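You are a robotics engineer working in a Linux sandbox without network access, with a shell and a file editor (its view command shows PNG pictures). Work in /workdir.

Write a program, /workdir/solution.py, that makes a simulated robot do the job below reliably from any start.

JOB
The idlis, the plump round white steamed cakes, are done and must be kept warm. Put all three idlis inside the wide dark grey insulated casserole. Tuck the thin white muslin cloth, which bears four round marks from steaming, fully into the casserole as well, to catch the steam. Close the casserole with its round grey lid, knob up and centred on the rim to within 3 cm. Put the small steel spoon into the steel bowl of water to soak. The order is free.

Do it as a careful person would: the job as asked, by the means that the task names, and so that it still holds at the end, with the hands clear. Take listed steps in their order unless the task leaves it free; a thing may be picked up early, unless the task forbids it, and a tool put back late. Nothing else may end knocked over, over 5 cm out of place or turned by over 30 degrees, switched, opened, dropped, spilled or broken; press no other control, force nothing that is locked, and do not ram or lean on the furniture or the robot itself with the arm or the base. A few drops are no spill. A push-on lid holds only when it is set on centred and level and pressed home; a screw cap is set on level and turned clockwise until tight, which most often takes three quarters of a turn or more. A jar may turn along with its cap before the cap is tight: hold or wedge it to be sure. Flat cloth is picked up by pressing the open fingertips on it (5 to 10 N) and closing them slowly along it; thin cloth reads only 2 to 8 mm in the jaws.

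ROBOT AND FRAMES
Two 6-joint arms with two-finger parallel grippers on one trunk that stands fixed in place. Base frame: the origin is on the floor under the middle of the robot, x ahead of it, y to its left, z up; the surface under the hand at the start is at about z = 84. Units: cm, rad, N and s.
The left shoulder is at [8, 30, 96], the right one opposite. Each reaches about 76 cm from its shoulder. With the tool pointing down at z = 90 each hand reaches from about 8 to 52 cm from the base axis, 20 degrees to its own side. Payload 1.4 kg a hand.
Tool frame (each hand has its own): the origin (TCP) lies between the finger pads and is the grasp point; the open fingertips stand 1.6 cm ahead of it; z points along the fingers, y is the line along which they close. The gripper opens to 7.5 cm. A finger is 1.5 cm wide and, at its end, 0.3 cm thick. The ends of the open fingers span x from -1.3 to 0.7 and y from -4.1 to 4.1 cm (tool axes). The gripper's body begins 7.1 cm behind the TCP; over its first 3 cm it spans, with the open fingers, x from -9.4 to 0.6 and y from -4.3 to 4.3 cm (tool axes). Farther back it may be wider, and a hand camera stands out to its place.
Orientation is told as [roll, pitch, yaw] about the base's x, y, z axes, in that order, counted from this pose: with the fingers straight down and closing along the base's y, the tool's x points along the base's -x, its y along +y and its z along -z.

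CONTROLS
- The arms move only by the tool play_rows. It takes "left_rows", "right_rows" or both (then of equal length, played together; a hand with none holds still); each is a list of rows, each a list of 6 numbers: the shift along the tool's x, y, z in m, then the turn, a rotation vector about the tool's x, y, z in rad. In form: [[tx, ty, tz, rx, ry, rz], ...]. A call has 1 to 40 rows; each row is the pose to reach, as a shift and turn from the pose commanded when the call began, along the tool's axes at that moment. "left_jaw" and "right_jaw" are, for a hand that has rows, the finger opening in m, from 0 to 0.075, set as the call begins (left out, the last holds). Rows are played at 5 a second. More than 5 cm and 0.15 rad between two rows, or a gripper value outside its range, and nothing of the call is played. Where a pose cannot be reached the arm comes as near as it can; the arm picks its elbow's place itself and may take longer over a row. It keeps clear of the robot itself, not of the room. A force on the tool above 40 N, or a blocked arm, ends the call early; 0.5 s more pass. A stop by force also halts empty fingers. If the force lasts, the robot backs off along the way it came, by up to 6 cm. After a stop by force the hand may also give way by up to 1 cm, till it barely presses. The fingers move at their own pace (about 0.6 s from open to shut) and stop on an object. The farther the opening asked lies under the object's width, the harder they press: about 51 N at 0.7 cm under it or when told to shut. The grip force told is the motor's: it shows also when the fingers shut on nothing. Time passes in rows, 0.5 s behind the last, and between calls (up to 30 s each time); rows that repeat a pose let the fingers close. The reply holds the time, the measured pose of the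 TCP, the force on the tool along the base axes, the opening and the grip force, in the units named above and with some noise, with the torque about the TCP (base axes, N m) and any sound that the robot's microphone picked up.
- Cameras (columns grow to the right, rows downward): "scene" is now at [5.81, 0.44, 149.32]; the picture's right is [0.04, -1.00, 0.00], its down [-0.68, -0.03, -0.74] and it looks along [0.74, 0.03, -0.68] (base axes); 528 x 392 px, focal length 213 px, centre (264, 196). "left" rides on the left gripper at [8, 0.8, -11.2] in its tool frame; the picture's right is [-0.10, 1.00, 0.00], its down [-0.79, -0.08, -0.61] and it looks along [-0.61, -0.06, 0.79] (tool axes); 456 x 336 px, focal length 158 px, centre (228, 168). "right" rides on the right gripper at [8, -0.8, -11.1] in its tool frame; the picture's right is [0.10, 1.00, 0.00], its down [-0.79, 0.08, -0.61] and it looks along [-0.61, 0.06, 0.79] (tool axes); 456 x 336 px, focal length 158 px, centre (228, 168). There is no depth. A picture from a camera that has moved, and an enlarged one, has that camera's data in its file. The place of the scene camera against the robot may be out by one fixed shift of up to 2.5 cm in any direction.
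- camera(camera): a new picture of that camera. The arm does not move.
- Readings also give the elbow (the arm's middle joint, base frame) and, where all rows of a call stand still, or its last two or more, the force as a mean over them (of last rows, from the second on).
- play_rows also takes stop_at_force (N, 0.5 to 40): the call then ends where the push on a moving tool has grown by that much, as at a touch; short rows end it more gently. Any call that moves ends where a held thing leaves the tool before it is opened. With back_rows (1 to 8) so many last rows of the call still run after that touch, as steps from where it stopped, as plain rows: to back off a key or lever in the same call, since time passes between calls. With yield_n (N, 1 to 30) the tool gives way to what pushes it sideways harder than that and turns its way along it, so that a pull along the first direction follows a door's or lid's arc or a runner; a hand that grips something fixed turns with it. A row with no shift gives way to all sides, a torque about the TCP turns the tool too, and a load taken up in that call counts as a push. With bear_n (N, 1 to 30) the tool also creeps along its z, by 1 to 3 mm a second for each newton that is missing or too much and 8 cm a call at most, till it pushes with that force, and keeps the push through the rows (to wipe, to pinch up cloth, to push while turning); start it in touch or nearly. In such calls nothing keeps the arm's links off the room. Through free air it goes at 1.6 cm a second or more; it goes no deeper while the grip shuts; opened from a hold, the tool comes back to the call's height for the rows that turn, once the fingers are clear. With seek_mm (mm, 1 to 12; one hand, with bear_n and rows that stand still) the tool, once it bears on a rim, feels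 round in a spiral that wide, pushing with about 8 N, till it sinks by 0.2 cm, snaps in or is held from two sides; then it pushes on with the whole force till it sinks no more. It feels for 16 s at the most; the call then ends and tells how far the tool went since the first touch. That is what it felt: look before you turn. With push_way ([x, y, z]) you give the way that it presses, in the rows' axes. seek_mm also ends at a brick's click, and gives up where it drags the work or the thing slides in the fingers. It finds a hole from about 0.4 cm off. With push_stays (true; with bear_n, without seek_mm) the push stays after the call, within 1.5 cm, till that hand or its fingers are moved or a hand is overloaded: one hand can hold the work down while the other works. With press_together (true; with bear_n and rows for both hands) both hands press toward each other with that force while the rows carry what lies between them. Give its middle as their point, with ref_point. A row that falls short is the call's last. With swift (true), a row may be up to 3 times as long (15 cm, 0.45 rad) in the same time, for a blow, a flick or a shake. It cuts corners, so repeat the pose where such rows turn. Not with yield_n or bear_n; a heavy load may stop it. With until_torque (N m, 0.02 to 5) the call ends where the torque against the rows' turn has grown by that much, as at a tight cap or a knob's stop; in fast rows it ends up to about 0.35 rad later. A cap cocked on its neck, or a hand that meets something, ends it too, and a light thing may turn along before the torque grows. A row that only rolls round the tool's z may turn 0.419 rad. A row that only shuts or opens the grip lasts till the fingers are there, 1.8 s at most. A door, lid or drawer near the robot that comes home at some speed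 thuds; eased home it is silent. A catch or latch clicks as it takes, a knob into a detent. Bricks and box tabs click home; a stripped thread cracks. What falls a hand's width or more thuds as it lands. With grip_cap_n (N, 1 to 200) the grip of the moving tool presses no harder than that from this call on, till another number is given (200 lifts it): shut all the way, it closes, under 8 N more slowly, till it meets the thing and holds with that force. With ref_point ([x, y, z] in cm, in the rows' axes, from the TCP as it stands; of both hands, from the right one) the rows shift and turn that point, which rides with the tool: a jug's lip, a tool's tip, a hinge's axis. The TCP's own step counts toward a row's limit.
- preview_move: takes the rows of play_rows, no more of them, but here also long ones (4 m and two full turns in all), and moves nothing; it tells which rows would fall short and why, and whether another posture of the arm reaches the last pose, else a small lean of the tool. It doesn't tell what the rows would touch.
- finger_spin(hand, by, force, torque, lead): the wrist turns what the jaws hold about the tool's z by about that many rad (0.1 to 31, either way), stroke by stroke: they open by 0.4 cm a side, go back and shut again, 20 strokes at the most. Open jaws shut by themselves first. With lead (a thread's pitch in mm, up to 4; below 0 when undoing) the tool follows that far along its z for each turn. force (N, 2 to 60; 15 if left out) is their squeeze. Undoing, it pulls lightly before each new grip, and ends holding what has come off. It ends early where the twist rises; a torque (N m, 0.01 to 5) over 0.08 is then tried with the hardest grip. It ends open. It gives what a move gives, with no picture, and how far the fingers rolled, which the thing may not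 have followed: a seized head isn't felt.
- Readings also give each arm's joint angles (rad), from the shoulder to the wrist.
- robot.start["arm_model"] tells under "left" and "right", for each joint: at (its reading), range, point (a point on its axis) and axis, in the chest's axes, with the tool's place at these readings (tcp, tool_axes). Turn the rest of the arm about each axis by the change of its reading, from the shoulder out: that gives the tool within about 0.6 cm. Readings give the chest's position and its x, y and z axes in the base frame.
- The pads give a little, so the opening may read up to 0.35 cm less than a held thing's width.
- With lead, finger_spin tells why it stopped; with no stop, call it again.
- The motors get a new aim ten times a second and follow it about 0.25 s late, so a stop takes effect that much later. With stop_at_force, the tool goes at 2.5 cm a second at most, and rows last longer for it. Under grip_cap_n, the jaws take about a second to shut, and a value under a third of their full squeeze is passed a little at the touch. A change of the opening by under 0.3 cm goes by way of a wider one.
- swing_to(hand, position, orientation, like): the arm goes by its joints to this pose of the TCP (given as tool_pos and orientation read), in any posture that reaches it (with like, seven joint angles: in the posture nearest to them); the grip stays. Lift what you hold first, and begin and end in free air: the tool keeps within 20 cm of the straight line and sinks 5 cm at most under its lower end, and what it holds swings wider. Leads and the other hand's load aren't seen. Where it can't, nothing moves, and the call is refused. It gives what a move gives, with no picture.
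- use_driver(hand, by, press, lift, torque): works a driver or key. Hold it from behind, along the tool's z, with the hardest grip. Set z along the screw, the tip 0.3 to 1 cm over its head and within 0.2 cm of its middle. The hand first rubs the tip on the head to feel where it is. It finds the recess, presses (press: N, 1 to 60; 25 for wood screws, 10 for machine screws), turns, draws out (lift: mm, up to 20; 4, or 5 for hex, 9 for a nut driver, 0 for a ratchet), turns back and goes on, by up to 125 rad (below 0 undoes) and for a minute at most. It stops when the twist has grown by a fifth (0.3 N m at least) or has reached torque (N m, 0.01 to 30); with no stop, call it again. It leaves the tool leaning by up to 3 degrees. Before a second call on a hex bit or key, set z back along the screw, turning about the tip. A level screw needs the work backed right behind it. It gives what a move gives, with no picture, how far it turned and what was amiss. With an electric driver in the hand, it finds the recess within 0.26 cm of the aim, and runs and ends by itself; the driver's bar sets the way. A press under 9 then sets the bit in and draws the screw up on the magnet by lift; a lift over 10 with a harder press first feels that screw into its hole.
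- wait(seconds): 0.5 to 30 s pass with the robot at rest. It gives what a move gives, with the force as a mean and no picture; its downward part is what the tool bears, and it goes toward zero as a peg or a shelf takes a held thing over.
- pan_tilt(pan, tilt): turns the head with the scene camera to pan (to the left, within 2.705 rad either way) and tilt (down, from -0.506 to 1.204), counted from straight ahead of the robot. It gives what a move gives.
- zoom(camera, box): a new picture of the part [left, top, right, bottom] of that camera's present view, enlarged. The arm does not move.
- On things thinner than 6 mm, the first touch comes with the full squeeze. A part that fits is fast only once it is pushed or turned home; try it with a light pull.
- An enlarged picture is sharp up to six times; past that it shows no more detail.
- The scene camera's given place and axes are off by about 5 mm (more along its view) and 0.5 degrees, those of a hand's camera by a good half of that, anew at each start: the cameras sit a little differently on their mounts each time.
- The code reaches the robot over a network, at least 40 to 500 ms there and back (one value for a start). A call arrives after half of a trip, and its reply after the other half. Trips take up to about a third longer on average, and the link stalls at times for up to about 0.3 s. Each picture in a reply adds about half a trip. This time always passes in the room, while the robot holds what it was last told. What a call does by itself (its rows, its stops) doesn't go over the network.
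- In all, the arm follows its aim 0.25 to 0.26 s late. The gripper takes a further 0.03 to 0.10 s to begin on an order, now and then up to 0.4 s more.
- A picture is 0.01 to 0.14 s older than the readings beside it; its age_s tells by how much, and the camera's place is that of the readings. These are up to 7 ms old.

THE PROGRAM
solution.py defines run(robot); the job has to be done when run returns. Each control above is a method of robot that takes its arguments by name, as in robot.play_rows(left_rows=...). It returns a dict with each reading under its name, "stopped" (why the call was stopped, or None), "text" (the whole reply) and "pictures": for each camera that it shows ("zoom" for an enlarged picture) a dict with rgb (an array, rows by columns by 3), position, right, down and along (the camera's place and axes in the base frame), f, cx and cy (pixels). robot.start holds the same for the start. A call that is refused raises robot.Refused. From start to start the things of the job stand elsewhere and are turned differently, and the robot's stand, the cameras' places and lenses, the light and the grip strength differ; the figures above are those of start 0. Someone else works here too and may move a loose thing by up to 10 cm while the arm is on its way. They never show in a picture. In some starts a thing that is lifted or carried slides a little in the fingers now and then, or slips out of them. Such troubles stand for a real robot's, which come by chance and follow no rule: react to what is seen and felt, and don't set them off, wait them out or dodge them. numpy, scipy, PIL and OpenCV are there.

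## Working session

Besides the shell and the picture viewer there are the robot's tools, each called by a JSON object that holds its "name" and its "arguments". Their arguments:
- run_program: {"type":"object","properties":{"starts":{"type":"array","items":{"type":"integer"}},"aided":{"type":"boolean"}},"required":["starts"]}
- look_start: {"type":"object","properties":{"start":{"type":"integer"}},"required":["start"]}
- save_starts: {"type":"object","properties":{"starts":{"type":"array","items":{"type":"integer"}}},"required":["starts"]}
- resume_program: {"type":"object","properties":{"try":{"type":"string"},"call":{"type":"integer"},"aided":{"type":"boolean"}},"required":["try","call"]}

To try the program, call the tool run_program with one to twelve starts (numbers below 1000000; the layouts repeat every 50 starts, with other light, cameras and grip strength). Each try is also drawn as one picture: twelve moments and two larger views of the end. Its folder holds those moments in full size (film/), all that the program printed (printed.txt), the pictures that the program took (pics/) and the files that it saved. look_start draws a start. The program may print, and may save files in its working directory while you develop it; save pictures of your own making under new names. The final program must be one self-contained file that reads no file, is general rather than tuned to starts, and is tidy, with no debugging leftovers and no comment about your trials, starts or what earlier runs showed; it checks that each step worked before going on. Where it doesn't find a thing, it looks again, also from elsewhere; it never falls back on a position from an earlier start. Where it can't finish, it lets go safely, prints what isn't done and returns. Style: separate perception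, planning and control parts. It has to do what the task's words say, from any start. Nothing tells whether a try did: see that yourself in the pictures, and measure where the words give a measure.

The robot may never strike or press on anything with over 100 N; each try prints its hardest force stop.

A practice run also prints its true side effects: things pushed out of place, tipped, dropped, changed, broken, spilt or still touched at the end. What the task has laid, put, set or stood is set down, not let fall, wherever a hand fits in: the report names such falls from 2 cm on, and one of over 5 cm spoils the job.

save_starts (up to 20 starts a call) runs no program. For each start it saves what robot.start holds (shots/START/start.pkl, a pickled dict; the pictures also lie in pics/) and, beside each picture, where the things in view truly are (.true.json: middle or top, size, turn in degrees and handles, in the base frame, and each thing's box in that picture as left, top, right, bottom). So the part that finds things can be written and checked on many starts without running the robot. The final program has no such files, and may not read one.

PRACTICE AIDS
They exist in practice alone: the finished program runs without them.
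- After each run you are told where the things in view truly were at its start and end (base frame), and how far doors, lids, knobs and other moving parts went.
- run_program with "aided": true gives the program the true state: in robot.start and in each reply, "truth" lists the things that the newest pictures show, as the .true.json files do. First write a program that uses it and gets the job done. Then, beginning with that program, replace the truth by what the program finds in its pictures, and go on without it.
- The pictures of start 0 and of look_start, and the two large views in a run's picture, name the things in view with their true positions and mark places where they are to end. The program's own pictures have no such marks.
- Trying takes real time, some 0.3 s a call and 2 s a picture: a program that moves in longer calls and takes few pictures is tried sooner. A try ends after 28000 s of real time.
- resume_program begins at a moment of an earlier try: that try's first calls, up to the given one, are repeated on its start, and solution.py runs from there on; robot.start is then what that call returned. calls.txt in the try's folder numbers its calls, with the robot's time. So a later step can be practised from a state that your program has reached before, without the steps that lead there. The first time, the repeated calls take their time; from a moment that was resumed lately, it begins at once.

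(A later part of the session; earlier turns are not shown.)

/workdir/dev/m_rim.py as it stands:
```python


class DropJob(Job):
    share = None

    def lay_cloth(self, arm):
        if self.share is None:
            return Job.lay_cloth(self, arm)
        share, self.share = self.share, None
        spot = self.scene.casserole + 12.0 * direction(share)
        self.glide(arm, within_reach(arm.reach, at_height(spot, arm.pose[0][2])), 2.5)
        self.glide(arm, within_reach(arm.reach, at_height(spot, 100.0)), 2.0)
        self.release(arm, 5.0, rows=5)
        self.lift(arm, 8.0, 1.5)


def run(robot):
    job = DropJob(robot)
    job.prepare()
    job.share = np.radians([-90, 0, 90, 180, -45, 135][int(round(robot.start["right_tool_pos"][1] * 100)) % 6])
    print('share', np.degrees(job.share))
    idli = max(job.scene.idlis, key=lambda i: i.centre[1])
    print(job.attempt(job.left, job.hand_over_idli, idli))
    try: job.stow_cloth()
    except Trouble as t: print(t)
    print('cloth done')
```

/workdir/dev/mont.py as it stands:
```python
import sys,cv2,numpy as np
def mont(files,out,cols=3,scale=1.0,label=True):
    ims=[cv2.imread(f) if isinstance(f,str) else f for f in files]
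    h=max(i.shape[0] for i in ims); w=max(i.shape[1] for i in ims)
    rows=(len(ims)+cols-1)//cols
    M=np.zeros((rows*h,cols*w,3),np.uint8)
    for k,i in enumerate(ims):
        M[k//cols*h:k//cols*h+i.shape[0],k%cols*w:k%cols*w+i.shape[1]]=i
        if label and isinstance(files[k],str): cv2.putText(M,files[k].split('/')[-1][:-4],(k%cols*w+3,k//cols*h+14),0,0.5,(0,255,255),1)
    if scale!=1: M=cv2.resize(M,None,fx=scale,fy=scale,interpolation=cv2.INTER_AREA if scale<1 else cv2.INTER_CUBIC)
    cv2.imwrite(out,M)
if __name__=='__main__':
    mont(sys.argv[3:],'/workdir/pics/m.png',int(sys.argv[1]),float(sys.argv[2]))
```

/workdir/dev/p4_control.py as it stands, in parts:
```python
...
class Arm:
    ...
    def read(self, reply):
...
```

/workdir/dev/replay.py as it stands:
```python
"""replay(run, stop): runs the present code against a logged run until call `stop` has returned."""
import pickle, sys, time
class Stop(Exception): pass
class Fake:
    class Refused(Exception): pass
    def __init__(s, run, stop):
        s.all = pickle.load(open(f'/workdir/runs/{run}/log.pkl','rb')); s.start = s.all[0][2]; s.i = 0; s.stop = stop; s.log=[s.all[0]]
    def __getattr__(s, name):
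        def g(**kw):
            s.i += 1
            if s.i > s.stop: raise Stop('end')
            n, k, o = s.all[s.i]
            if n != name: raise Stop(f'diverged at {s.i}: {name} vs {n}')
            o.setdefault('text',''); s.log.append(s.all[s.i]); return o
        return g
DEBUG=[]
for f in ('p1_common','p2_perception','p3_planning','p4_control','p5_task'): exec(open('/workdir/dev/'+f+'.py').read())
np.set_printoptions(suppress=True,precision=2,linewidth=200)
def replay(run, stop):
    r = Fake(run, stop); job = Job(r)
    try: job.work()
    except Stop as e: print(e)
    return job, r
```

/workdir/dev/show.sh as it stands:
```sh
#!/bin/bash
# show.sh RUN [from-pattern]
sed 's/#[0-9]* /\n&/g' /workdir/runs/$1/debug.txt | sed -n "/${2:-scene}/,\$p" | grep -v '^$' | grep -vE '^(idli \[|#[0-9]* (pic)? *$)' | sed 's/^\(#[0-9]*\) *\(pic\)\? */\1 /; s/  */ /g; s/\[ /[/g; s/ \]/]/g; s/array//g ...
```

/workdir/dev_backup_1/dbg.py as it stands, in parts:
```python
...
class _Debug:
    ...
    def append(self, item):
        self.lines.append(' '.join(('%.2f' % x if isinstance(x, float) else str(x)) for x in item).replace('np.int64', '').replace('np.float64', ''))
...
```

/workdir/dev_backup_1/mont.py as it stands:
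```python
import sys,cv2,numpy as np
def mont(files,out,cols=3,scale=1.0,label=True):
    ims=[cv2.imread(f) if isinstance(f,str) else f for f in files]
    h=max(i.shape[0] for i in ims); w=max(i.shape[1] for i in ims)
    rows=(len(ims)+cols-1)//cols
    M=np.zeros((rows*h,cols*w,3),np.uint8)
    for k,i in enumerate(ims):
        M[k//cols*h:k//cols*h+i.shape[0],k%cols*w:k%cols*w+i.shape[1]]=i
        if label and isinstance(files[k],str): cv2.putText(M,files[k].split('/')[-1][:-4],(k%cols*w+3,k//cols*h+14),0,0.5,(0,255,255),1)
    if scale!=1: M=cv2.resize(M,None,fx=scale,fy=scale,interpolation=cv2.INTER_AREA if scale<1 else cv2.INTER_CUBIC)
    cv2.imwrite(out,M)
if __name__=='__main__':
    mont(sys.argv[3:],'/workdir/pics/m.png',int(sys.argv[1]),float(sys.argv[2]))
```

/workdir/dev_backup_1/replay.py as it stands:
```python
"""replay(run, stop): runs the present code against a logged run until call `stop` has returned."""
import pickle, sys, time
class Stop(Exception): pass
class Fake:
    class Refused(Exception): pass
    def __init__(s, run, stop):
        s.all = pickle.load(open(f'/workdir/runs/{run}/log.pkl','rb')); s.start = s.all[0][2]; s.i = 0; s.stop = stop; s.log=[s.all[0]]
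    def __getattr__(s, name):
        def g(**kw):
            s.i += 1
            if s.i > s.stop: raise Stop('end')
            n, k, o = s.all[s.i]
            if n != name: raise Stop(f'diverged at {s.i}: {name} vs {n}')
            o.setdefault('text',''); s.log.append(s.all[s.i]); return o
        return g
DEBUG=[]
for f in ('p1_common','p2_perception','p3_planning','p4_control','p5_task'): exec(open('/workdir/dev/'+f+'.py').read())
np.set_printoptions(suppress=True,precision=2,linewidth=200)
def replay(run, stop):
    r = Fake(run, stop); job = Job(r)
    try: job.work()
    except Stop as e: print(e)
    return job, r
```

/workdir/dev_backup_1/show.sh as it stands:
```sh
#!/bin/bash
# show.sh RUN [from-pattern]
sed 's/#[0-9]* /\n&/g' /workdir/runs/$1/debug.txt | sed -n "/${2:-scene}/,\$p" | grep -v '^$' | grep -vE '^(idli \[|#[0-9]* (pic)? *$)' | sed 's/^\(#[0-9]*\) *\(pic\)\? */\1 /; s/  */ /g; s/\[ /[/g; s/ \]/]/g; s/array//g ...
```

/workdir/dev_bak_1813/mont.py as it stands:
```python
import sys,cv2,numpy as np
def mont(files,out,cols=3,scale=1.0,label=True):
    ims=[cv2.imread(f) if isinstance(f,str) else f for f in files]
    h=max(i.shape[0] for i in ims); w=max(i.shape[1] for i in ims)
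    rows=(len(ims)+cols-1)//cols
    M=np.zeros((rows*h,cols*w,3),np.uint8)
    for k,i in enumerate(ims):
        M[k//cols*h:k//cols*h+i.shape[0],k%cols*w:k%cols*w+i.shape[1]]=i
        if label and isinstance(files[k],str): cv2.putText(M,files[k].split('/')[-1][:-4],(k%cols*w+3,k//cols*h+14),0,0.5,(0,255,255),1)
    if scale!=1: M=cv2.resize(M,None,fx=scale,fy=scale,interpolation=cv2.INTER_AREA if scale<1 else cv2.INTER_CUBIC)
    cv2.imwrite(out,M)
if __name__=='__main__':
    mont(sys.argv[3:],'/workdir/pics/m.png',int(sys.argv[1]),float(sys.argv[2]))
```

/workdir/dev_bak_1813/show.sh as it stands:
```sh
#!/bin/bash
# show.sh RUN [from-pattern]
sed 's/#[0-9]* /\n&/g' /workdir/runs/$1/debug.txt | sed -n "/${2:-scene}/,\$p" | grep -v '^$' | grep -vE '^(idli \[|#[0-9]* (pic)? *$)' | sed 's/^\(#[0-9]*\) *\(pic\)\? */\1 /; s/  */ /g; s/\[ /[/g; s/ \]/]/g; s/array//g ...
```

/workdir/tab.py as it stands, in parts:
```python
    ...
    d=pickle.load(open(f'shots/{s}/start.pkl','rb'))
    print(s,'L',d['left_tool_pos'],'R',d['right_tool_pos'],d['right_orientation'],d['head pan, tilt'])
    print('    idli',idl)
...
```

```bash
cd /workdir/dev; cat p3_planning.py
```

```text
# --------------------------------------------------------------------------- planning

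def tool_axes(heading, tilt, roll=0.0, swing=0.0):
    """Fingers leaning by tilt toward heading and by swing to its left, then rolled about their own line."""
    heading, tilt, roll, swing = np.broadcast_arrays(heading, tilt, roll, swing)
    lean = rotation(np.multiply.outer(-tilt, [0.0, 1.0, 0.0])) @ rotation(np.multiply.outer(swing, [1.0, 0.0, 0.0]))
    return turn_z(heading) @ lean @ turn_z(roll) @ TOOL_DOWN


def wrist_angles(heading, axes):
    """Tilt, roll and swing of tool axes: the inverse of tool_axes."""
    local = turn_z(-np.asarray(heading)) @ axes @ TOOL_DOWN
    tilt = np.arctan2(-local[..., 0, 2], local[..., 2, 2])
    swing = np.arcsin(np.clip(-local[..., 1, 2], -1, 1))
    return tilt, np.arctan2(local[..., 1, 0], local[..., 1, 1]), swing


def transform(position, axes, points):
    """Tool points in the base frame, for one pose or an array of poses."""
    return np.asarray(position)[..., None, :] + np.asarray(points) @ np.swapaxes(axes, -1, -2)


def combinations(*ranges):
    return [grid.ravel() for grid in np.meshgrid(*ranges, indexing="ij")]


class Reach:
    """What one arm can reach, and how its true pose differs from the pose that its motors tell."""

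    def __init__(self, start, side):
        model = start["arm_model"][side]
        points = np.array(model["point"]) + start["chest position"]
        tool = np.array(model["tool_axes"]).T
        at, self.limits = np.array(model["at"]), np.array(model["range"])
        self.base = points[0][:2]
        self.shoulder = np.array([apart(points[1], self.base), points[1][2]])
        wrist = points[6] + tool[:, 2] * ((points[5] - points[6]) @ tool[:, 2])
        self.wrist = tool.T @ (wrist - model["tcp"] - start["chest position"])
        links = np.array([points[3] - points[1], points[4] - points[3], wrist - points[4]])
        self.upper, self.fore, self.link = np.linalg.norm(links, axis=1)
        rise = np.arctan2(links[:, 2], links[:, :2] @ unit(wrist[:2] - self.base))
        self.shoulder_zero, self.pitch_zero = at[1] + rise[0], at[4] - rise[1] + rise[2]
        self.offset, self.lean = np.zeros(3), np.eye(3)

    def heading(self, position):
        d = np.asarray(position)[..., :2] - self.base
        return np.arctan2(d[..., 1], d[..., 0])

    def radius(self, position):
        return apart(position, self.base)

    def place(self, heading, radius, z):
        return at_height(self.base + np.asarray(radius)[..., None] * direction(heading), z)

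    def learn(self, told, true):
        frame = turn_z(self.heading(told[0]))
        self.offset, self.lean = true[0] - told[0], frame.T @ true[1] @ told[1].T @ frame

    def to_true(self, position, axes):
        frame = turn_z(self.heading(position))
        return position + self.offset, frame @ self.lean @ np.swapaxes(frame, -1, -2) @ axes

    def to_told(self, position, axes):
        frame = turn_z(self.heading(position - self.offset))
        return position - self.offset, frame @ self.lean.T @ np.swapaxes(frame, -1, -2) @ axes

    def slack(self, position, axes):
        """How far the joint nearest to a stop is from it at a true pose; below 0 the pose is out of reach."""
        position, axes = self.to_told(position, axes)
        wrist = position + axes @ self.wrist
        tilt, roll, swing = wrist_angles(self.heading(wrist), axes)
        out = self.radius(wrist) - self.link * np.sin(tilt) - self.shoulder[0]
        up = wrist[..., 2] + self.link * np.cos(tilt) - self.shoulder[1]
        span = np.hypot(out, up)
        bend = np.arccos(np.clip((span ** 2 - self.upper ** 2 - self.fore ** 2) / (2 * self.upper * self.fore), -1, 1))
        upper = np.arctan2(up, out) + np.arctan2(self.fore * np.sin(bend), self.upper + self.fore * np.cos(bend))
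        pitch = self.pitch_zero + upper - bend - tilt + np.pi / 2
        return np.min([0.12 * (self.upper + self.fore - 0.25 - span), 2.5 - bend, 1.3 - np.abs(swing),
                       self.shoulder_zero - upper - self.limits[1][0], self.limits[4][1] - np.abs(pitch),
                       self.limits[6][1] - np.abs(roll)], axis=0)

    def least_tilt(self, position, tilt=0.0, roll=0.0, swing=0.0, slack=0.06):
        """For each position, the least tilt from the given one upward at which it is within reach."""
        position = np.atleast_2d(position)
        tilts = np.broadcast_to(tilt, len(position))[:, None] + np.radians(np.arange(0, 76, 2.0))
        parts = [np.repeat(np.broadcast_to(v, len(position)), tilts.shape[1]) for v in (self.heading(position), roll, swing)]
        axes = tool_axes(parts[0], tilts.ravel(), parts[1], parts[2])
        room = np.minimum(self.slack(np.repeat(position, tilts.shape[1], axis=0), axes), slack).reshape(tilts.shape)
        return tilts[np.arange(len(position)), room.argmax(1)]

    def eased(self, position, axes, slack=0.06):
        """The pose with its fingers tilted outward just enough to be within reach."""
        if self.slack(position, axes) >= slack:
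            return position, axes
        tilt, roll, swing = wrist_angles(self.heading(position), axes)
        return position, tool_axes(self.heading(position), self.least_tilt(position, tilt, roll, swing, slack)[0], roll, swing)

    def upright(self, position, tilt=0.0, roll=0.0, slack=0.12):
        """The pose at this position with the fingers as steep as they can be."""
        position = np.asarray(position, float)
        return position, tool_axes(self.heading(position), self.least_tilt(position, tilt, roll, 0.0, slack)[0], roll)


def hand_spheres(opening):
    """Spheres (x, y, z, radius in tool axes) that cover the hand. The first TIPS of them are the fingertips."""
    half = opening / 2
    finger = [(-0.3, 0.15, 1.1, 0.5), (-0.4, 0.2, 0.0, 0.7), (-0.3, 0.5, -1.6, 0.9), (-2.2, 0.4, -1.6, 0.8),
              (-0.4, 1.0, -3.2, 1.1), (-4.0, 0.8, -3.2, 1.0), (-0.5, 1.3, -5.0, 1.2), (-3.2, 1.3, -5.0, 1.2),
              (-6.0, 1.3, -5.0, 1.2), (-8.6, 1.3, -5.0, 1.2), (-0.5, 1.3, -6.6, 1.2), (-8.4, 1.3, -6.6, 1.2)]
    spheres = [(x, side * (half + y), z, r) for x, y, z, r in finger for side in (-1, 1)]
    spheres += [(x, y, -8.3, 1.7) for x in (-7.8, -4.4, -1.0) for y in (-2.8, 0.0, 2.8)]
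    spheres += [(-4.4, 0, -12.0, 3.4), (-4.4, 0, -16.6, 4.6), (-4.4, 0, -24.0, 5.0)]
    spheres += [(1.0, 0, -12.0, 0.9), (3.0, 0, -12.0, 0.9), (5.0, 0, -12.0, 0.9), (6.5, 0, -12.0, 0.9), (8.5, 0, -12.0, 1.8)]
    return np.array(spheres, float)


TIPS = 4
CAMERA_PLACE = np.array([8.0, 0.0, -11.1])
TIP_CORNERS = np.array([[-1.0, 0.0, 1.6], [0.65, 0.0, 1.6]])


def lowest_tip(axes, opening):
    """How far below the TCP the lowest corner of the fingertips is."""
    corners = np.r_[TIP_CORNERS + [0, opening / 2 + 0.2, 0], TIP_CORNERS - [0, opening / 2 + 0.2, 0]]
    return -(axes[..., 2, :] @ corners.T).min(-1)


class Obstacles:
    """The counter and upright tubes standing on it: (centre, inner radius, outer radius, top)."""

    def __init__(self, tubes):
        self.tubes = tubes

    def distance(self, points, counter=True):
        nearest = points[..., 2] - COUNTER_Z if counter else np.full(points.shape[:-1], np.inf)
        for centre, inner, outer, top in self.tubes:
            radial = apart(points, centre)
            across = np.maximum(inner - radial, radial - outer) if inner > 0 else radial - outer
            above = points[..., 2] - top
            outside = np.hypot(np.maximum(across, 0), np.maximum(above, 0))
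            nearest = np.minimum(nearest, outside + np.minimum(np.maximum(across, above), 0))
        return nearest

    def clearance(self, position, axes, spheres):
        return (self.distance(transform(position, axes, spheres[:, :3])) - spheres[:, 3]).min(-1)

    def working_clearance(self, position, axes, opening):
        """Like clearance for the bare hand, but the fingertips may touch what they stand on."""
        spheres = hand_spheres(opening)
        walls = Obstacles([tube for tube in self.tubes if tube[3] > CASSEROLE_FLOOR_Z])
        tips = walls.distance(transform(position, axes, spheres[:TIPS, :3]), counter=False) - spheres[:TIPS, 3]
        return np.minimum(tips.min(-1), self.clearance(position, axes, spheres[TIPS:]))


def obstacles_in(scene, without=None):
    """The scene's obstacles, leaving out one idli, the "lid" or just its "knob" or "dome"."""
    tubes = [(idli.centre, 0, apart(idli.outline, idli.centre).max(), COUNTER_Z + 2 * IDLI_HALF_HEIGHT)
             for idli in scene.idlis if idli is not without]
    if scene.casserole is not None:
        tubes += [(scene.casserole, CASSEROLE_INNER, CASSEROLE_RADIUS, CASSEROLE_TOP_Z),
                  (scene.casserole, 0, CASSEROLE_RADIUS, CASSEROLE_FLOOR_Z)]
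        tubes += [(scene.casserole + spot, 0, IDLI_RADIUS - 0.6, CASSEROLE_FLOOR_Z + 2 * IDLI_HALF_HEIGHT)
                  for spot in scene.stowed]
    if scene.lid is not None and without not in ("lid", "dome"):
        tubes += [(scene.lid, 0, LID_RADIUS, scene.lid_foot + 1.8), (scene.lid, 0, 9.0, scene.lid_foot + 3.2)]
    if scene.lid is not None and without not in ("lid", "knob"):
        tubes.append((scene.lid, 0, KNOB_RADIUS, scene.lid_foot + LID_HEIGHT))
    if scene.bowl is not None:
        tubes += [(scene.bowl, BOWL_FLOOR_RADIUS + 0.2, BOWL_RADIUS, COUNTER_Z + 2.5),
                  (scene.bowl, BOWL_RADIUS - 1.0, BOWL_RADIUS + 0.1, BOWL_TOP_Z)]
    return Obstacles(tubes)


def sweep(reach, start, goal, height=0.0, pull=0.0):
    """A path that rises to a height, swings about the shoulder, drawn in by pull, and sinks to the goal.

    On the way the fingers tilt outward as far as reach demands.
    """
    ends = np.array([start[0], goal[0]])
    headings, radii = reach.heading(ends), reach.radius(ends)
    angles = np.array([wrist_angles(h, pose[1]) for h, pose in zip(headings, (start, goal))])
    rises = np.maximum(height - ends[:, 2], 0.0)
    count = int(max(np.linalg.norm(ends[1] - ends[0]) / 1.5, np.abs(angles[1] - angles[0]).max() / 0.06, 2)) + 1
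    up, down = (np.linspace(0, 1, int(rise) + 2)[:-1] for rise in rises)
    share = np.r_[np.zeros(len(up)), np.linspace(0, 1, count), np.ones(len(down))]
    tops = ends[:, 2] + rises
    z = np.r_[ends[0, 2] + up * rises[0], np.linspace(*tops, count), ends[1, 2] + down[::-1] * rises[1]]
    heading = headings[0] + share * (headings[1] - headings[0])
    positions = reach.place(heading, radii[0] + share * (radii[1] - radii[0]) - pull * np.sin(np.pi * share), z)
    tilt, roll, swing = (angles[0] + share[:, None] * (angles[1] - angles[0])).T
    extra = reach.least_tilt(positions, tilt, roll, swing, 0.04) - tilt
    extra = ndimage.uniform_filter1d(ndimage.maximum_filter1d(extra, 3, mode="nearest"), 3, mode="nearest")
    extra[[0, -1]] = 0.0
    return positions, tool_axes(heading, tilt + extra, roll, swing)


def plan_path(reach, obstacles, start, goal, spheres, margin=2.0, lowest=0.0):
    """A sweep from start to goal that keeps the spheres off the obstacles and is no higher than it need be."""
    ends = [obstacles.clearance(*pose, spheres) for pose in (start, goal)]
    floor = max(start[0][2], goal[0][2], lowest)
    wide = abs(reach.heading(start[0]) - reach.heading(goal[0])) > 1.1
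    inward = 0.35 * wide * abs(reach.radius(start[0]) - reach.radius(goal[0]))
    detours = sorted((0.06 * (extra + pull), extra, pull) for extra in (0, 2, 4, 6, 8, 10, 12, 15, 18, 22) for pull in (0, 6, 12))
    best_cost, best = np.inf, None
    for cost, extra, pull in detours:
        if cost >= best_cost:
            break
        positions, axes = sweep(reach, start, goal, floor + extra, inward + pull)
        wanted = np.minimum.reduce([np.full(len(positions), margin)] + [
            end + 0.12 * np.linalg.norm(positions - pose[0], axis=1) - 0.3 for end, pose in zip(ends, (start, goal))])
        lack = shortfall(obstacles.clearance(positions, axes, spheres), wanted).max()
        lack += 20 * shortfall(reach.slack(positions, axes)[1:-1], 0.0).max()
        if lack < 0.7 * margin and cost + lack < best_cost:
            best_cost, best = cost + lack, (positions, axes)
            note = ('path', extra, pull, 'lack', lack)  # DEV
    if best is None:
        raise Trouble("there is no free path for the hand")
    if note[-1] > 0.1 or note[1] > 8: DEBUG.append(note)
    return best


def shortfall(value, wanted):
    return np.maximum(wanted - value, 0.0)


def cheapest(cost, usable, what):
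    if not usable.any():
        raise Unreachable(f"the hand finds no way to {what}")
    return np.where(usable, cost, np.inf).argmin()


IDLI_HOVER, IDLI_GRIP = 3.4, 4.0


def idli_pinch(idli, axes):
    """TCP positions at which open fingers with these axes stand evenly on either side of an idli, and its width there."""
    across = unit(axes[..., :2, 1])
    spread = (idli.outline - idli.centre) @ np.swapaxes(np.atleast_2d(across), -1, -2)
    low, high = spread.min(0).reshape(across.shape[:-1]), spread.max(0).reshape(across.shape[:-1])
    z = COUNTER_Z + 0.3 + lowest_tip(axes, JAW_OPEN)
    depth = (COUNTER_Z + IDLI_HALF_HEIGHT - z + 0.45 * axes[..., 2, 0]) / axes[..., 2, 2]
    pad = -0.45 * axes[..., :2, 0] + depth[..., None] * axes[..., :2, 2]
    return at_height(idli.centre + across * ((low + high) / 2)[..., None] - pad, z), high - low


def hidden_share(casserole, cameras, points):
    """For each camera place, the share of points on the counter that the casserole hides."""
    rim_level = np.minimum((CASSEROLE_TOP_Z - COUNTER_Z) / (cameras[:, 2] - COUNTER_Z), 1.0)
    steps = rim_level[:, None, None, None] * np.linspace(0, 1, 6)[:, None]
    lines = points[None, :, None] + steps * (cameras[:, None, None, :2] - points[None, :, None])
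    return (apart(lines, casserole).min(-1) < CASSEROLE_RADIUS).mean(-1)


def plan_idli_grasp(reach, scene, idli):
    """A grasp across the narrow side of an idli, from which the hand's camera sees it and the counter around it."""
    obstacles = obstacles_in(scene, idli)
    heading, tilt = combinations(np.radians(np.arange(0, 360, 5)), np.radians(np.arange(-20, 46, 2.5)))
    axes = tool_axes(heading, tilt)
    positions, width = idli_pinch(idli, axes)
    slack = np.minimum(reach.slack(positions, axes), reach.slack(positions + IDLI_HOVER * UP, axes))
    room = np.minimum.reduce([obstacles.working_clearance(positions + lift * UP, axes, JAW_OPEN) for lift in (0, 2, 4)])
    _, roll, swing = wrist_angles(reach.heading(positions), axes)
    cost = (4 * shortfall(7.0, width) + 6 * shortfall(7.3, width) + 2 * tilt ** 2 + 0.25 * np.abs(roll)
            + 6 * shortfall(slack, 0.15) + 1.5 * shortfall(room, 1.5) ** 2)
    ring = direction(np.linspace(0, 2 * np.pi, 12, endpoint=False))
    for radius, weight in ((IDLI_RADIUS + 1.0, 3.0), (10.0, 2.0)):
        cost += weight * hidden_share(scene.casserole, positions + IDLI_HOVER * UP + axes @ CAMERA_PLACE, idli.centre + radius * ring)
    best = cheapest(cost, (slack > 0.01) & (room > 0.2), "grasp an idli")
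    DEBUG.append(('idli grasp', 'w', width[best].round(2), 'min', width.min().round(2), 'tilt', np.degrees(tilt[best]).round(), 'roll', np.degrees(roll[best]).round(), 'slack', slack[best].round(2), 'room', room[best].round(1)))
    return positions[best], axes[best]


@dataclass
class Held:
    """A flat thing in the fingers: its middle and its upward normal in tool axes."""
    middle: np.ndarray
    normal: np.ndarray

    def disc(self, radius, thickness):
        first = unit(np.cross(self.normal, [0.0, 1.0, 0.0]))
        ring = direction(np.linspace(0, 2 * np.pi, 16, endpoint=False)) @ np.array([first, np.cross(self.normal, first)])
        return np.c_[self.middle + (radius - thickness) * ring, np.full(16, thickness)]


def idli_setdown(reach, obstacles, held, spots, floor_z, spot_costs):
    """The best pose that sets the held idli down on one of the spots."""
    index, turn, tilt, swing = combinations(np.arange(len(spots)), np.radians(np.arange(-110, 111, 10)),
                                            np.radians(np.arange(-5, 36, 5)), np.radians([-10, 0, 10]))
    axes = tool_axes(reach.heading(spots[index]), tilt, turn, swing)
    slope = np.arccos(np.clip(axes[:, 2] @ held.normal, -1, 1))
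    lift = np.hypot(IDLI_HALF_HEIGHT * np.cos(slope), IDLI_RADIUS * np.sin(slope))
    positions = at_height(spots[index], floor_z + lift) - axes @ held.middle
    positions[:, 2] = np.maximum(positions[:, 2], floor_z + 0.2 + lowest_tip(axes, JAW_OPEN))
    slack = reach.slack(positions, axes)
    keep = (slack > 0.02) & (slope < 0.8)
    index, axes, slope, positions, slack = (v[keep] for v in (index, axes, slope, positions, slack))
    room = np.minimum.reduce([obstacles.working_clearance(positions + rise * UP, axes, JAW_OPEN) for rise in (0, 3)])
    cost = spot_costs[index] + 3 * slope ** 2 + 6 * shortfall(slack, 0.12) + 2 * shortfall(room, 1.6) ** 2
    best = cheapest(cost, room > 0.3, "set an idli down")
    DEBUG.append(('idli put', spots[index[best]].round(1), 'slope', np.degrees(slope[best]).round(), np.degrees(wrist_angles(reach.heading(positions[best]), axes[best])).round(), 'slack', slack[best].round(2), 'room', room[best].round(1), 'cost', cost[best].round(2)))
    return positions[best], axes[best]


def plan_idli_stowing(reach, scene, held):
    """A pose that sets the held idli on the casserole's floor and leaves room for the remaining ones."""
    bearing, out = combinations(np.radians(np.arange(0, 360, 15)), [1.5, 3.5, 5.0, 6.5])
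    spots = scene.casserole + out[:, None] * direction(bearing + reach.heading(scene.casserole))
    cost = np.zeros(len(spots))
    for other in scene.stowed:
        cost += 0.6 * shortfall(apart(spots, scene.casserole + other), 8.8) ** 2
    remaining = IDLI_COUNT - 1 - len(scene.stowed)
    if remaining > 0:
        cost += 0.3 * shortfall(out, 5.0)
        cost += 0.03 * remaining * np.abs(reach.radius(spots) - reach.radius(scene.casserole) - 2.0)
    return idli_setdown(reach, obstacles_in(scene), held, spots, CASSEROLE_FLOOR_Z, cost)


def plan_idli_handover(reach, other_reach, scene, held):
    """A pose that sets the held idli on a free part of the counter near the other arm."""
    spots = np.c_[tuple(combinations(np.arange(46.0, 57.0, 2.5), np.arange(-12.0, 16.0, 2.5)))]
    obstacles = obstacles_in(scene)
    free = obstacles.distance(at_height(spots, COUNTER_Z + 0.5), counter=False)
    if scene.spoon is not None:
        spine = scene.spoon.centre + np.outer(SPOON_STATIONS, direction(scene.spoon.heading))
        free = np.minimum(free, apart(spots[:, None], spine).min(1))
    cost = 0.3 * shortfall(free, 8.0) ** 2 + 0.15 * shortfall(50.0, other_reach.radius(spots)) + 50 * (free < IDLI_RADIUS + 1)
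    return idli_setdown(reach, obstacles, held, spots, COUNTER_Z, cost)


CLOTH_OPENING = 6.0
LID_PROFILE = [KNOB_RADIUS, 9.0, LID_RADIUS, LID_RADIUS + 2.0], [3.1, 2.4, LID_EDGE_HEIGHT, 0.0]


def pinch_depth(cloth, position, axes):
    """How far inside the cloth's outline both open fingertips come down."""
    tips = TIP_CORNERS[1] + np.outer([-0.5, 0.5], [0.0, CLOTH_OPENING, 0.0])
    return depth_within(cloth, transform(position, axes, tips)).min(-1)


def plan_cloth_pinch(reach, scene):
    """A pose with both fingertips on the cloth, as near its middle and as steep as reach allows."""
    cloth, obstacles = scene.cloth, obstacles_in(scene, "dome" if scene.cloth_on_lid else None)
    spots = cloth[::max(len(cloth) // 250, 1)]
    index, turn, tilt = combinations(np.arange(len(spots)), np.radians([-75, -50, -30, -15, 0, 15, 30, 50, 75]),
                                     np.radians(np.arange(0, 64, 4)))
    spots = spots[index]
    axes = tool_axes(reach.heading(spots) + turn, tilt)
    rise = np.interp(apart(spots, scene.lid), *LID_PROFILE) if scene.cloth_on_lid else 0.0
    positions = at_height(spots, COUNTER_Z + 0.1 + rise) - axes @ TIP_CORNERS[1]
    slack = np.minimum(reach.slack(positions, axes), reach.slack(positions + 2 * UP, axes))
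    spots, axes, positions, slack, tilt, turn = (v[slack > 0.02] for v in (spots, axes, positions, slack, tilt, turn))
    inside = pinch_depth(cloth, positions, axes)
    room = np.minimum.reduce([obstacles.working_clearance(positions + rise * UP, axes, CLOTH_OPENING) for rise in (0, 4)])
    cost = (0.25 * apart(spots, cloth.mean(0)) + shortfall(inside, 3.0) ** 2 + 4 * tilt ** 2 + 0.3 * np.abs(turn)
            + 6 * shortfall(slack, 0.15) + 1.5 * shortfall(room, 1.5) ** 2)
    best = cheapest(cost, (room > 0.3) & (inside > -0.5), "pinch the cloth")
    DEBUG.append(('cloth pinch', spots[best], 'from middle', apart(spots[best], cloth.mean(0)), 'inside', inside[best], 'tilt', np.degrees(tilt[best]), np.degrees(turn[best]), 'slack', slack[best], 'room', room[best]))
    return positions[best], axes[best]


RIM_OPENING = 4.0


def plan_rim_pinch(reach, casserole, bearing):
    """A pose with both fingertips on the casserole's rim, closing along it."""
    spot = at_height(casserole + (CASSEROLE_LIP - 0.3) * direction(bearing), CASSEROLE_TOP_Z + 0.1)
    flip, tilt, swing = combinations([0.0, np.pi], np.radians(np.arange(-50, 51, 5)), np.radians(np.arange(-30, 31, 5)))
    axes = tool_axes(bearing + flip, tilt, 0.0, swing)
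    positions = spot - axes @ TIP_CORNERS.mean(0)
    slack = np.minimum(reach.slack(positions, axes), reach.slack(positions + 3 * UP, axes))
    best = cheapest(tilt ** 2 + 6 * swing ** 2 + 6 * shortfall(slack, 0.1), slack > 0.01, "pinch the cloth on the rim")
    return positions[best], axes[best]


def within_reach(reach, position, steepest=1.05):
    """The upright pose at a position, or as little nearer to the shoulder as it takes to reach one."""
    heading, radii = reach.heading(position), reach.radius(position) - np.arange(0.0, 30.0)
    positions = reach.place(heading, radii, position[2])
    return reach.upright(positions[np.argmax(reach.slack(positions, tool_axes(heading, steepest)) > 0.1)], 0.3, slack=0.1)


def plan_cloth_lift(reach, pinch, aside=0.0):
    """Poses that lift the cloth clear, straight up from the pinch or from a place aside to the right of it."""
    foot = reach.place(reach.heading(pinch) - aside / reach.radius(pinch), reach.radius(pinch), COUNTER_Z)
    return [within_reach(reach, foot + rise * UP) for rise in (10.0, 16.0, 22.0, 27.0, 32.0) if COUNTER_Z + rise > pinch[2]]


def plan_cloth_laying(reach, casserole, height):
    """Poses that let the hanging cloth down on one side of the casserole and lay it across the idlis."""
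    across = direction(reach.heading(casserole) + np.pi / 2)
    way = [(2.5, height), (2.5, CASSEROLE_TOP_Z + 7.0), (-3.0, CASSEROLE_FLOOR_Z + 5.6)]
    return [reach.upright(at_height(casserole + side * across, z), 0.1, slack=0.1) for side, z in way]


KNOB_GRIP = np.array([-0.3, 0.0, 0.1])
KNOB_GRIP_HEIGHT = LID_HEIGHT - 0.35
LID_GIVE = 0.5  # how much farther out a lid hangs than it lay, as the hand gives under it


def knob_pose(centre, foot_z, axes, grip=KNOB_GRIP):
    """The pose with these axes that has the knob of a level lid at the point grip between the pads."""
    return at_height(centre, foot_z + KNOB_GRIP_HEIGHT) - axes @ grip, axes


def knob_grip(centre, foot_z, position, axes):
    """Where between the pads the knob is once the fingers have closed on it at this pose."""
    return (at_height(centre, foot_z + KNOB_GRIP_HEIGHT) - position) @ axes * [1, 0, 1]


def plan_knob_grasp(reach, obstacles, lid, foot_z, casserole):
    """A grasp on the knob whose tilt also serves to carry the lid over the rim and set it on level."""
    turn, tilt = combinations(np.radians(np.arange(-45, 46, 15)), np.radians(np.arange(10, 68, 2)))
    positions, axes = knob_pose(lid, foot_z, tool_axes(reach.heading(lid) + turn, tilt))
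    seated, seated_axes = knob_pose(casserole, CASSEROLE_SEAT_Z, tool_axes(reach.heading(casserole) + turn, tilt))
    slack = np.minimum.reduce([reach.slack(positions, axes), reach.slack(positions + 3 * UP, axes),
                               reach.slack(seated, seated_axes), reach.slack(seated + 4 * UP, seated_axes)])
    carried = reach.slack(at_height(positions, seated[:, 2] + 3), axes)
    room = obstacles.working_clearance(positions, axes, JAW_OPEN)
    cost = tilt + 0.3 * np.abs(turn) + 10 * shortfall(slack, 0.15) + 1.5 * shortfall(carried, 0.05) + shortfall(room, 1.0)
    best = cheapest(cost, (slack > 0.01) & (room > 0.0), "grasp the lid")
    DEBUG.append(('knob grasp tilt', np.degrees(tilt[best]), np.degrees(turn[best]), 'slack', slack[best], 'carried', carried[best], 'room', room[best]))
    return positions[best], axes[best]


def lid_spheres(position, axes, lid, foot_z):
    """Spheres in tool axes along the edge of a lid that is grasped at this pose."""
    edge = at_height(lid + (LID_RADIUS - 0.5) * direction(np.linspace(0, 2 * np.pi, 48, endpoint=False)), foot_z + 0.5)
    return np.c_[(edge - position) @ axes, np.full(48, 0.5)]


SPOON_OPENING, SPOON_RELEASE = 3.2, 2.4


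def spoon_points():
    """Points along the spoon's underside in its own axes: toward the head, across, up from the counter."""
    handle = [[s, 0.0, np.interp(s, SPOON_STATIONS, SPOON_HEIGHTS) - 0.2] for s in np.arange(-9.4, 3.5, 0.8)]
    return np.array(handle + [[6.3, 0.0, 0.0], [8.0, 0.0, 0.3], [9.45, 0.0, 0.9]] + [
        [s, side * half, 1.1] for s, half in ((4.6, 1.7), (6.2, 1.95), (8.0, 1.5)) for side in (-1, 1)])


def spoon_grasps(spoon, station, heading, lean, bank):
    """Poses that close on the handle at a station, leaning along the spoon and banked about it."""
    axes = tool_axes(heading, 0.0, 0.0, bank) @ rotation(np.multiply.outer(-lean, [0.0, 1.0, 0.0]))
    handle = at_height(spoon.centre + np.multiply.outer(station, direction(spoon.heading)),
                       COUNTER_Z + np.interp(station, SPOON_STATIONS, SPOON_HEIGHTS) - 0.1)
    z = COUNTER_Z + 0.1 + lowest_tip(axes, SPOON_OPENING)
    depth = (handle[..., 2] - z + 0.25 * axes[..., 2, 0]) / axes[..., 2, 2]
    return handle + 0.25 * axes[..., 0] - depth[..., None] * axes[..., 2], axes


def in_spoon_axes(spoon, position, axes):
    frame = turn_z(spoon.heading)
    return (position - at_height(spoon.centre, COUNTER_Z)) @ frame, frame.T @ axes


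def spoon_rests(bowl):
    """Poses of the spoon with its head at the bowl's floor and its handle over the rim, and what each costs."""
    heading, slope, bank = combinations(np.radians(np.arange(0, 360, 10)), np.radians([30, 33, 36, 40]),
                                        np.radians(np.arange(-70, 71, 10)))
    axes = (turn_z(heading) @ rotation(np.multiply.outer(slope, [0.0, 1.0, 0.0]))
            @ rotation(np.multiply.outer(bank, [1.0, 0.0, 0.0])))
    tip = axes @ [SPOON_LENGTH / 2, 0.0, 0.9]
    lowest = (axes[:, 2] @ spoon_points().T).min(1)
    origins = at_height(bowl + (BOWL_FLOOR_RADIUS - 0.9) * direction(heading) - tip[:, :2], BOWL_FLOOR_Z + 0.3 - lowest)
    return origins, axes, 0.6 * bank ** 2 + 4 * (slope - slope.min())


def spoon_setdowns(reach, obstacles, rests, grip):
    """The best pose to lay the spoon in the bowl for a grip given in spoon axes, and its cost."""
    origins, frames, cost = rests
    positions, axes = origins + frames @ grip[0], frames @ grip[1]
    slack = reach.slack(positions, axes)
    keep = slack > 0.02
    if not keep.any():
        return None, np.inf
    positions, axes, cost, slack = (v[keep] for v in (positions, axes, cost, slack))
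    spheres = hand_spheres(SPOON_RELEASE)
    room = np.minimum(obstacles.clearance(positions, axes, spheres), obstacles.clearance(positions - 2 * axes[..., 2], axes, spheres))
    raised = reach.slack(positions + 6 * UP - 3 * axes[..., 2], axes)
    cost = cost + 8 * shortfall(slack, 0.15) + 3 * shortfall(raised, 0.05) + 1.5 * shortfall(room, 1.4) ** 2
    cost = np.where(room > 0.2, cost, np.inf)
    best = cost.argmin()
    spoon_setdowns.info = (np.flatnonzero(keep)[best], slack[best], room[best], raised[best])  # DEV
    return (positions[best], axes[best]), cost[best]


def plan_spoon_setdown(reach, obstacles, bowl, grip):
    pose, cost = spoon_setdowns(reach, obstacles, spoon_rests(bowl), grip)
    if not np.isfinite(cost):
        raise Unreachable("the hand finds no way to lay the spoon in the bowl")
    return pose


def plan_spoon_grasp(reach, obstacles, spoon, bowl):
    """Station, heading, lean and bank of a grasp from which the spoon can also be laid in the bowl."""
    station, flip, lean, bank = combinations([-3.0, -1.5, 0.0], [0.0, np.pi], np.radians(np.arange(-40, 41, 10)),
                                             np.radians(np.arange(-24, 25, 6)))
    heading = spoon.heading + flip
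    positions, axes = spoon_grasps(spoon, station, heading, lean, bank)
    slack = np.minimum(reach.slack(positions, axes), reach.slack(positions + 3 * UP, axes))
    room = obstacles.working_clearance(positions, axes, SPOON_OPENING)
    cost = 0.6 * lean ** 2 + (10 - station) * bank ** 2 + 6 * shortfall(slack, 0.15) + 1.5 * shortfall(room, 1.5) ** 2
    cost[(slack < 0.01) | (room < 0.3)] = np.inf
    rests, total = spoon_rests(bowl), np.full(len(cost), np.inf)
    for i in np.argsort(cost):
        if cost[i] < total.min():
            total[i] = cost[i] + spoon_setdowns(reach, obstacles, rests, in_spoon_axes(spoon, positions[i], axes[i]))[1]
    best = cheapest(total, np.isfinite(total), "carry the spoon to the bowl")
    spoon_setdowns(reach, obstacles, rests, in_spoon_axes(spoon, positions[best], axes[best]))  # DEV
    k = spoon_setdowns.info[0]  # DEV
    DEBUG.append(('spoon grasp st', station[best], 'lean', np.degrees(lean[best]).round(), 'bank', np.degrees(bank[best]).round(), 'slack', slack[best], 'room', room[best], 'cost', cost[best], total[best], '| rest slope', [30, 33, 36, 40][k // 15 % 4], 'bank', -70 + 10 * (k % 15), np.round(spoon_setdowns.info[1:], 2)))
    return station[best], heading[best], lean[best], bank[best]
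```

```bash
cd /workdir/dev; for s in 13 14 16 18 19; do echo == $s; W=140 ./show.sh 027_start$s tuck_cloth | grep -E 'draped|arrival|=====|muslin|scene' | tail -8; done; python3 - <<'E'
import pickle
for s in (13,14,16,18,19):
    log=pickle.load(open(f'/workdir/runs/027_start{s}/log.pkl','rb'))
    print(s,len(log),[(i,l[0]) for i,l in enumerate(log)][-9:])
E
```

```text
== 13
#47 TRUE muslin cloth [48.5, -75.0, 103.8] 111.1
#48 TRUE muslin cloth [45.0, -71.4, 109.1] 116.4
#50 TRUE muslin cloth [45.5, -13.5, 108.8] 116.2
#51 TRUE muslin cloth [45.1, -14.1, 95.5] 102.6
#52 TRUE muslin cloth [49.2, -15.4, 86.3] 89.6
scene cas [52.27 -23.35] lid [49.36 -59.92] 84.00 True bowl [78.24 11.17] idli [[56.1, -1.3], [44.4, -1.4], [46.2, 10.4]] cloth None
draped 0.26
arrival 16.40 drift -0.03
== 14
#74 TRUE muslin cloth [45.1, -32.8, 105.8] 115.1
#75 TRUE muslin cloth [57.1, -23.6, 105.8] 114.9
#77 TRUE muslin cloth [56.6, -24.1, 92.6] 101.8
#78 TRUE muslin cloth [57.6, -25.6, 87.2] 90.9
#79 TRUE muslin cloth [57.5, -25.6, 86.8] 89.4
scene cas [55.48 -25.41] lid [53.03 -55.63] 84.00 True bowl [75.46 19.13] idli [[57.9, -4.4], [46.0, -4.6], [46.4, 8.2]] cloth None
draped 0.04
arrival 172.80 drift -0.02
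== 16
#47 TRUE muslin cloth [48.4, -76.4, 102.6] 110.8
#48 TRUE muslin cloth [45.6, -73.7, 108.2] 116.4
#50 TRUE muslin cloth [42.5, -26.2, 107.7] 117.0
#51 TRUE muslin cloth [41.4, -26.2, 93.2] 103.3
#52 TRUE muslin cloth [42.0, -25.7, 92.1] 97.5
scene cas [53.05 -27.] lid [49.92 -62.17] 84.00 True bowl [65.51 8.87] idli [[56.6, -5.0], [44.9, -5.1], [46.0, 8.5]] cloth None
draped 0.14
arrival 29.60 drift -0.01
== 18
#50 TRUE muslin cloth [45.8, -78.6, 100.2] 108.3
#51 TRUE muslin cloth [43.3, -75.8, 106.0] 114.1
#52 TRUE muslin cloth [54.6, -16.2, 106.0] 114.2
#53 TRUE muslin cloth [53.1, -15.9, 94.5] 100.8
#54 TRUE muslin cloth [54.5, -20.3, 86.9] 89.8
scene cas [53.38 -27.39] lid [50.75 -58.03] 84.00 True bowl [81.04 12.99] idli [[57.3, -5.5], [53.3, 5.2], [45.5, -5.5]] cloth None
draped 0.12
arrival 54.00 drift -0.02
== 19
#73 TRUE muslin cloth [61.5, -35.2, 109.3] 115.9
#74 TRUE muslin cloth [54.2, -24.3, 108.3] 114.7
#76 TRUE muslin cloth [53.0, -24.4, 95.4] 101.5
#77 TRUE muslin cloth [53.6, -28.3, 86.8] 89.9
#78 TRUE muslin cloth [53.5, -27.3, 86.7] 90.4
scene cas [52.48 -26.63] lid [49.01 -55.95] 84.00 True bowl [68.11 15.85] idli [[56.3, -4.5], [44.5, -4.5], [46.1, 8.1]] cloth None
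draped 0.06
arrival 218.90 drift 0.01
13 63 [(54, 'play_rows'), (55, 'pan_tilt'), (56, 'zoom'), (57, 'pan_tilt'), (58, 'zoom'), (59, 'pan_tilt'), (60, 'zoom'), (61, 'pan_tilt'), (62, 'zoom')]
14 90 [(81, 'play_rows'), (82, 'pan_tilt'), (83, 'zoom'), (84, 'pan_tilt'), (85, 'zoom'), (86, 'pan_tilt'), (87, 'zoom'), (88, 'pan_tilt'), (89, 'zoom')]
16 63 [(54, 'play_rows'), (55, 'pan_tilt'), (56, 'zoom'), (57, 'pan_tilt'), (58, 'zoom'), (59, 'pan_tilt'), (60, 'zoom'), (61, 'pan_tilt'), (62, 'zoom')]
18 65 [(56, 'play_rows'), (57, 'pan_tilt'), (58, 'zoom'), (59, 'pan_tilt'), (60, 'zoom'), (61, 'pan_tilt'), (62, 'zoom'), (63, 'pan_tilt'), (64, 'zoom')]
19 89 [(80, 'play_rows'), (81, 'pan_tilt'), (82, 'zoom'), (83, 'pan_tilt'), (84, 'zoom'), (85, 'pan_tilt'), (86, 'zoom'), (87, 'pan_tilt'), (88, 'zoom')]
```

```bash
cd /workdir/dev; python3 - <<'E'
import pickle,cv2,numpy as np
from mont import mont
ims=[]
for s,i in ((13,60),(16,60),(18,62),(19,87)):
    log=pickle.load(open(f'/workdir/runs/027_start{s}/log.pkl','rb'))
    p=list(log[i][2]['pictures'].values())[0]
    im=np.ascontiguousarray(np.array(p['rgb'],np.uint8)[...,::-1]); cv2.putText(im,str(s),(3,14),0,0.5,(0,255,255),1); ims.append(im)
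mont(ims,'/workdir/pics/m.png',2,1.0)
E
```

```text
Traceback (most recent call last):
  File "<stdin>", line 6, in <module>
IndexError: list index out of range
```

View /workdir/pics/m.png

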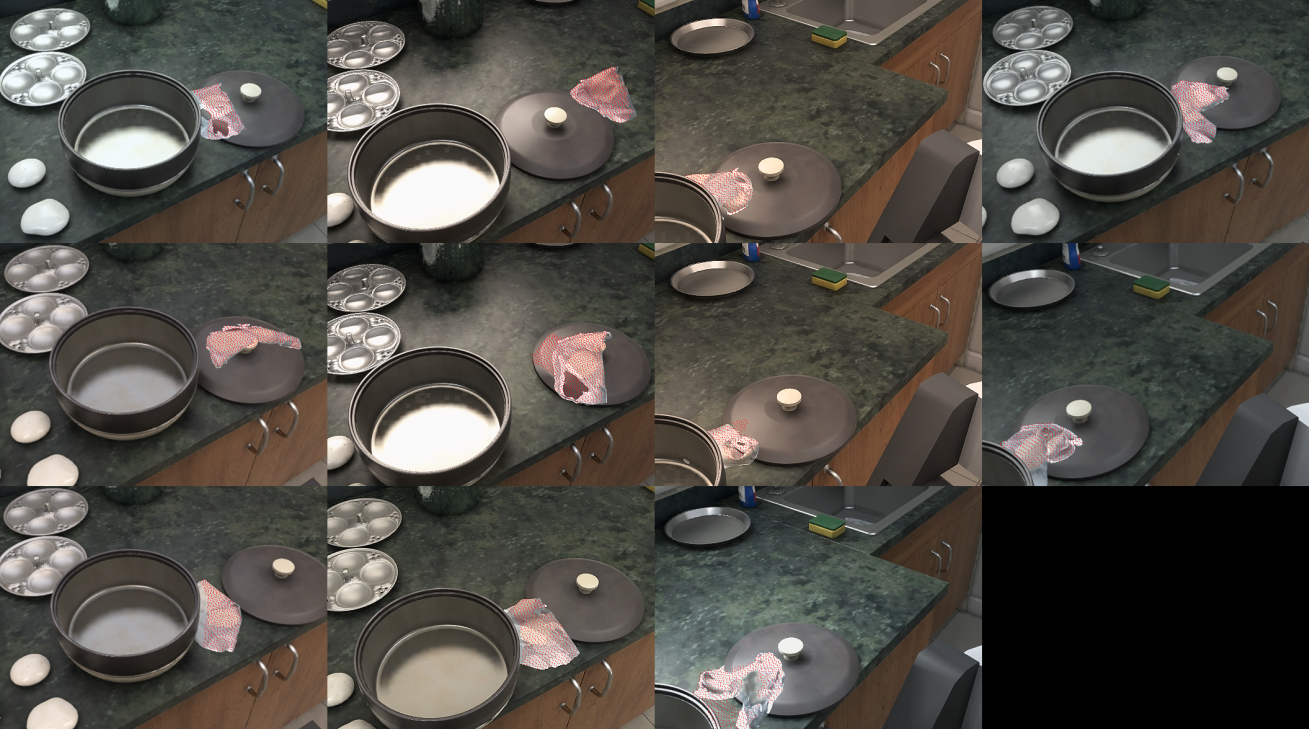

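```bash
cd /workdir/dev; python3 - <<'E'
import pickle,cv2,numpy as np
from mont import mont
ims=[]
for s,i in ((13,60),(16,60),(18,62),(19,86)):
    log=pickle.load(open(f'/workdir/runs/027_start{s}/log.pkl','rb'))
    p=list(log[i][2]['pictures'].values())[0]
    im=np.ascontiguousarray(np.array(p['rgb'],np.uint8)[...,::-1]); cv2.putText(im,str(s),(3,14),0,0.5,(0,255,255),1); ims.append(im)
mont(ims,'/workdir/pics/m.png',2,1.0)
E
```

```text
(no output)
```

View /workdir/pics/m.png

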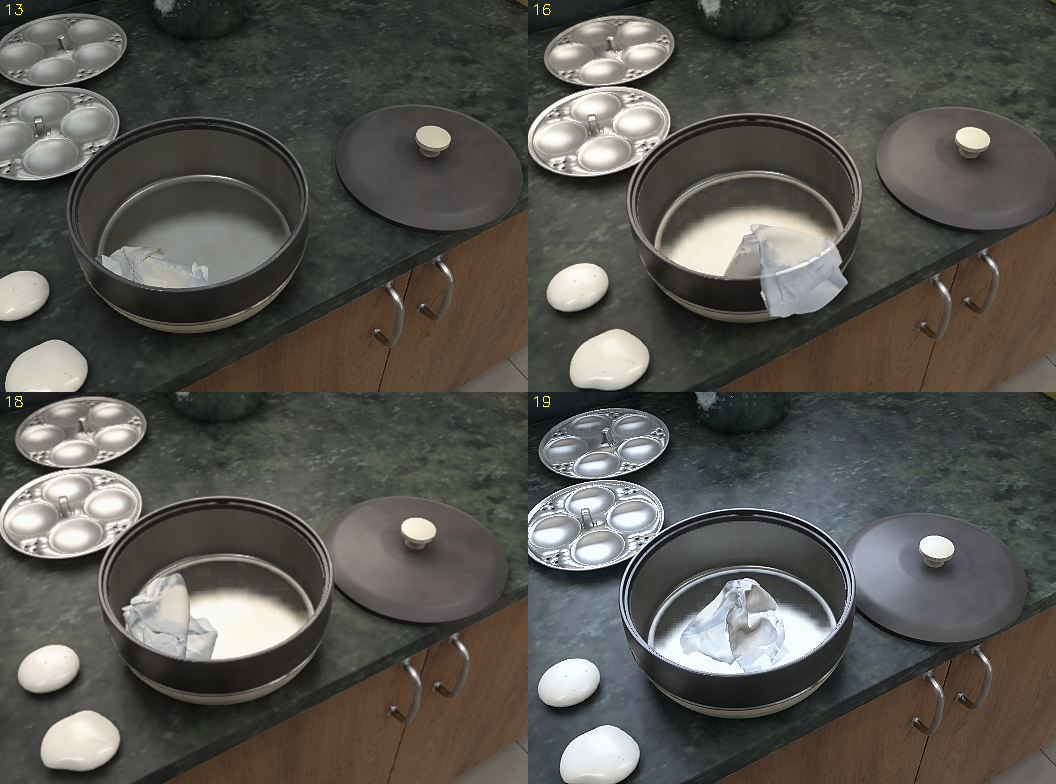

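```bash
cd /workdir/dev; cat > t21.py <<'E'
import sys
from replay import *
import replay as R
exec(open('/workdir/dev/m_rim.py').read().split('def run')[0].replace('class DropJob(Job)','class DropJob(R.Job)'), R.__dict__ | {'R':R}) if 0 else None
import matplotlib; matplotlib.use('Agg'); import matplotlib.pyplot as plt
log=pickle.load(open('/workdir/runs/027_start16/log.pkl','rb'))
zs=[i for i,l in enumerate(log) if l[0]=='zoom' and l[1]['camera']=='scene']
print(zs)
for i in zs:
    print(i, log[i][2].get('head pan, tilt'))
E
python3 t21.py; W=150 ./show.sh 027_start16 | grep -E 'scene|=====|draped|arrival|head'
```

```text
scene cas [53.05 -27.] lid [52.96 -57.1] 84.00 True bowl [65.53 8.86] idli [[56.6, -5.0], [50.7, 6.0], [44.9, -5.1]] cloth [53.02 -83.75]
===== hand_over_idli
scene cas [53.07 -27.03] lid [52.98 -57.12] 84.00 True bowl [65.51 8.86] idli [[56.6, -5.0], [44.9, -5.1], [46.0, 8.5]] cloth [53.01 -83.75]
draped 0.00
===== tuck_cloth
scene cas [53.05 -27.] lid [49.92 -62.17] 84.00 True bowl [65.51 8.87] idli [[56.6, -5.0], [44.9, -5.1], [46.0, 8.5]] cloth None
draped 0.14
arrival 29.60 drift -0.01Traceback (most recent call last):
  File "/workdir/dev/t21.py", line 5, in <module>
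    import matplotlib; matplotlib.use('Agg'); import matplotlib.pyplot as plt
    ^^^^^^^^^^^^^^^^^
ModuleNotFoundError: No module named 'matplotlib'
```

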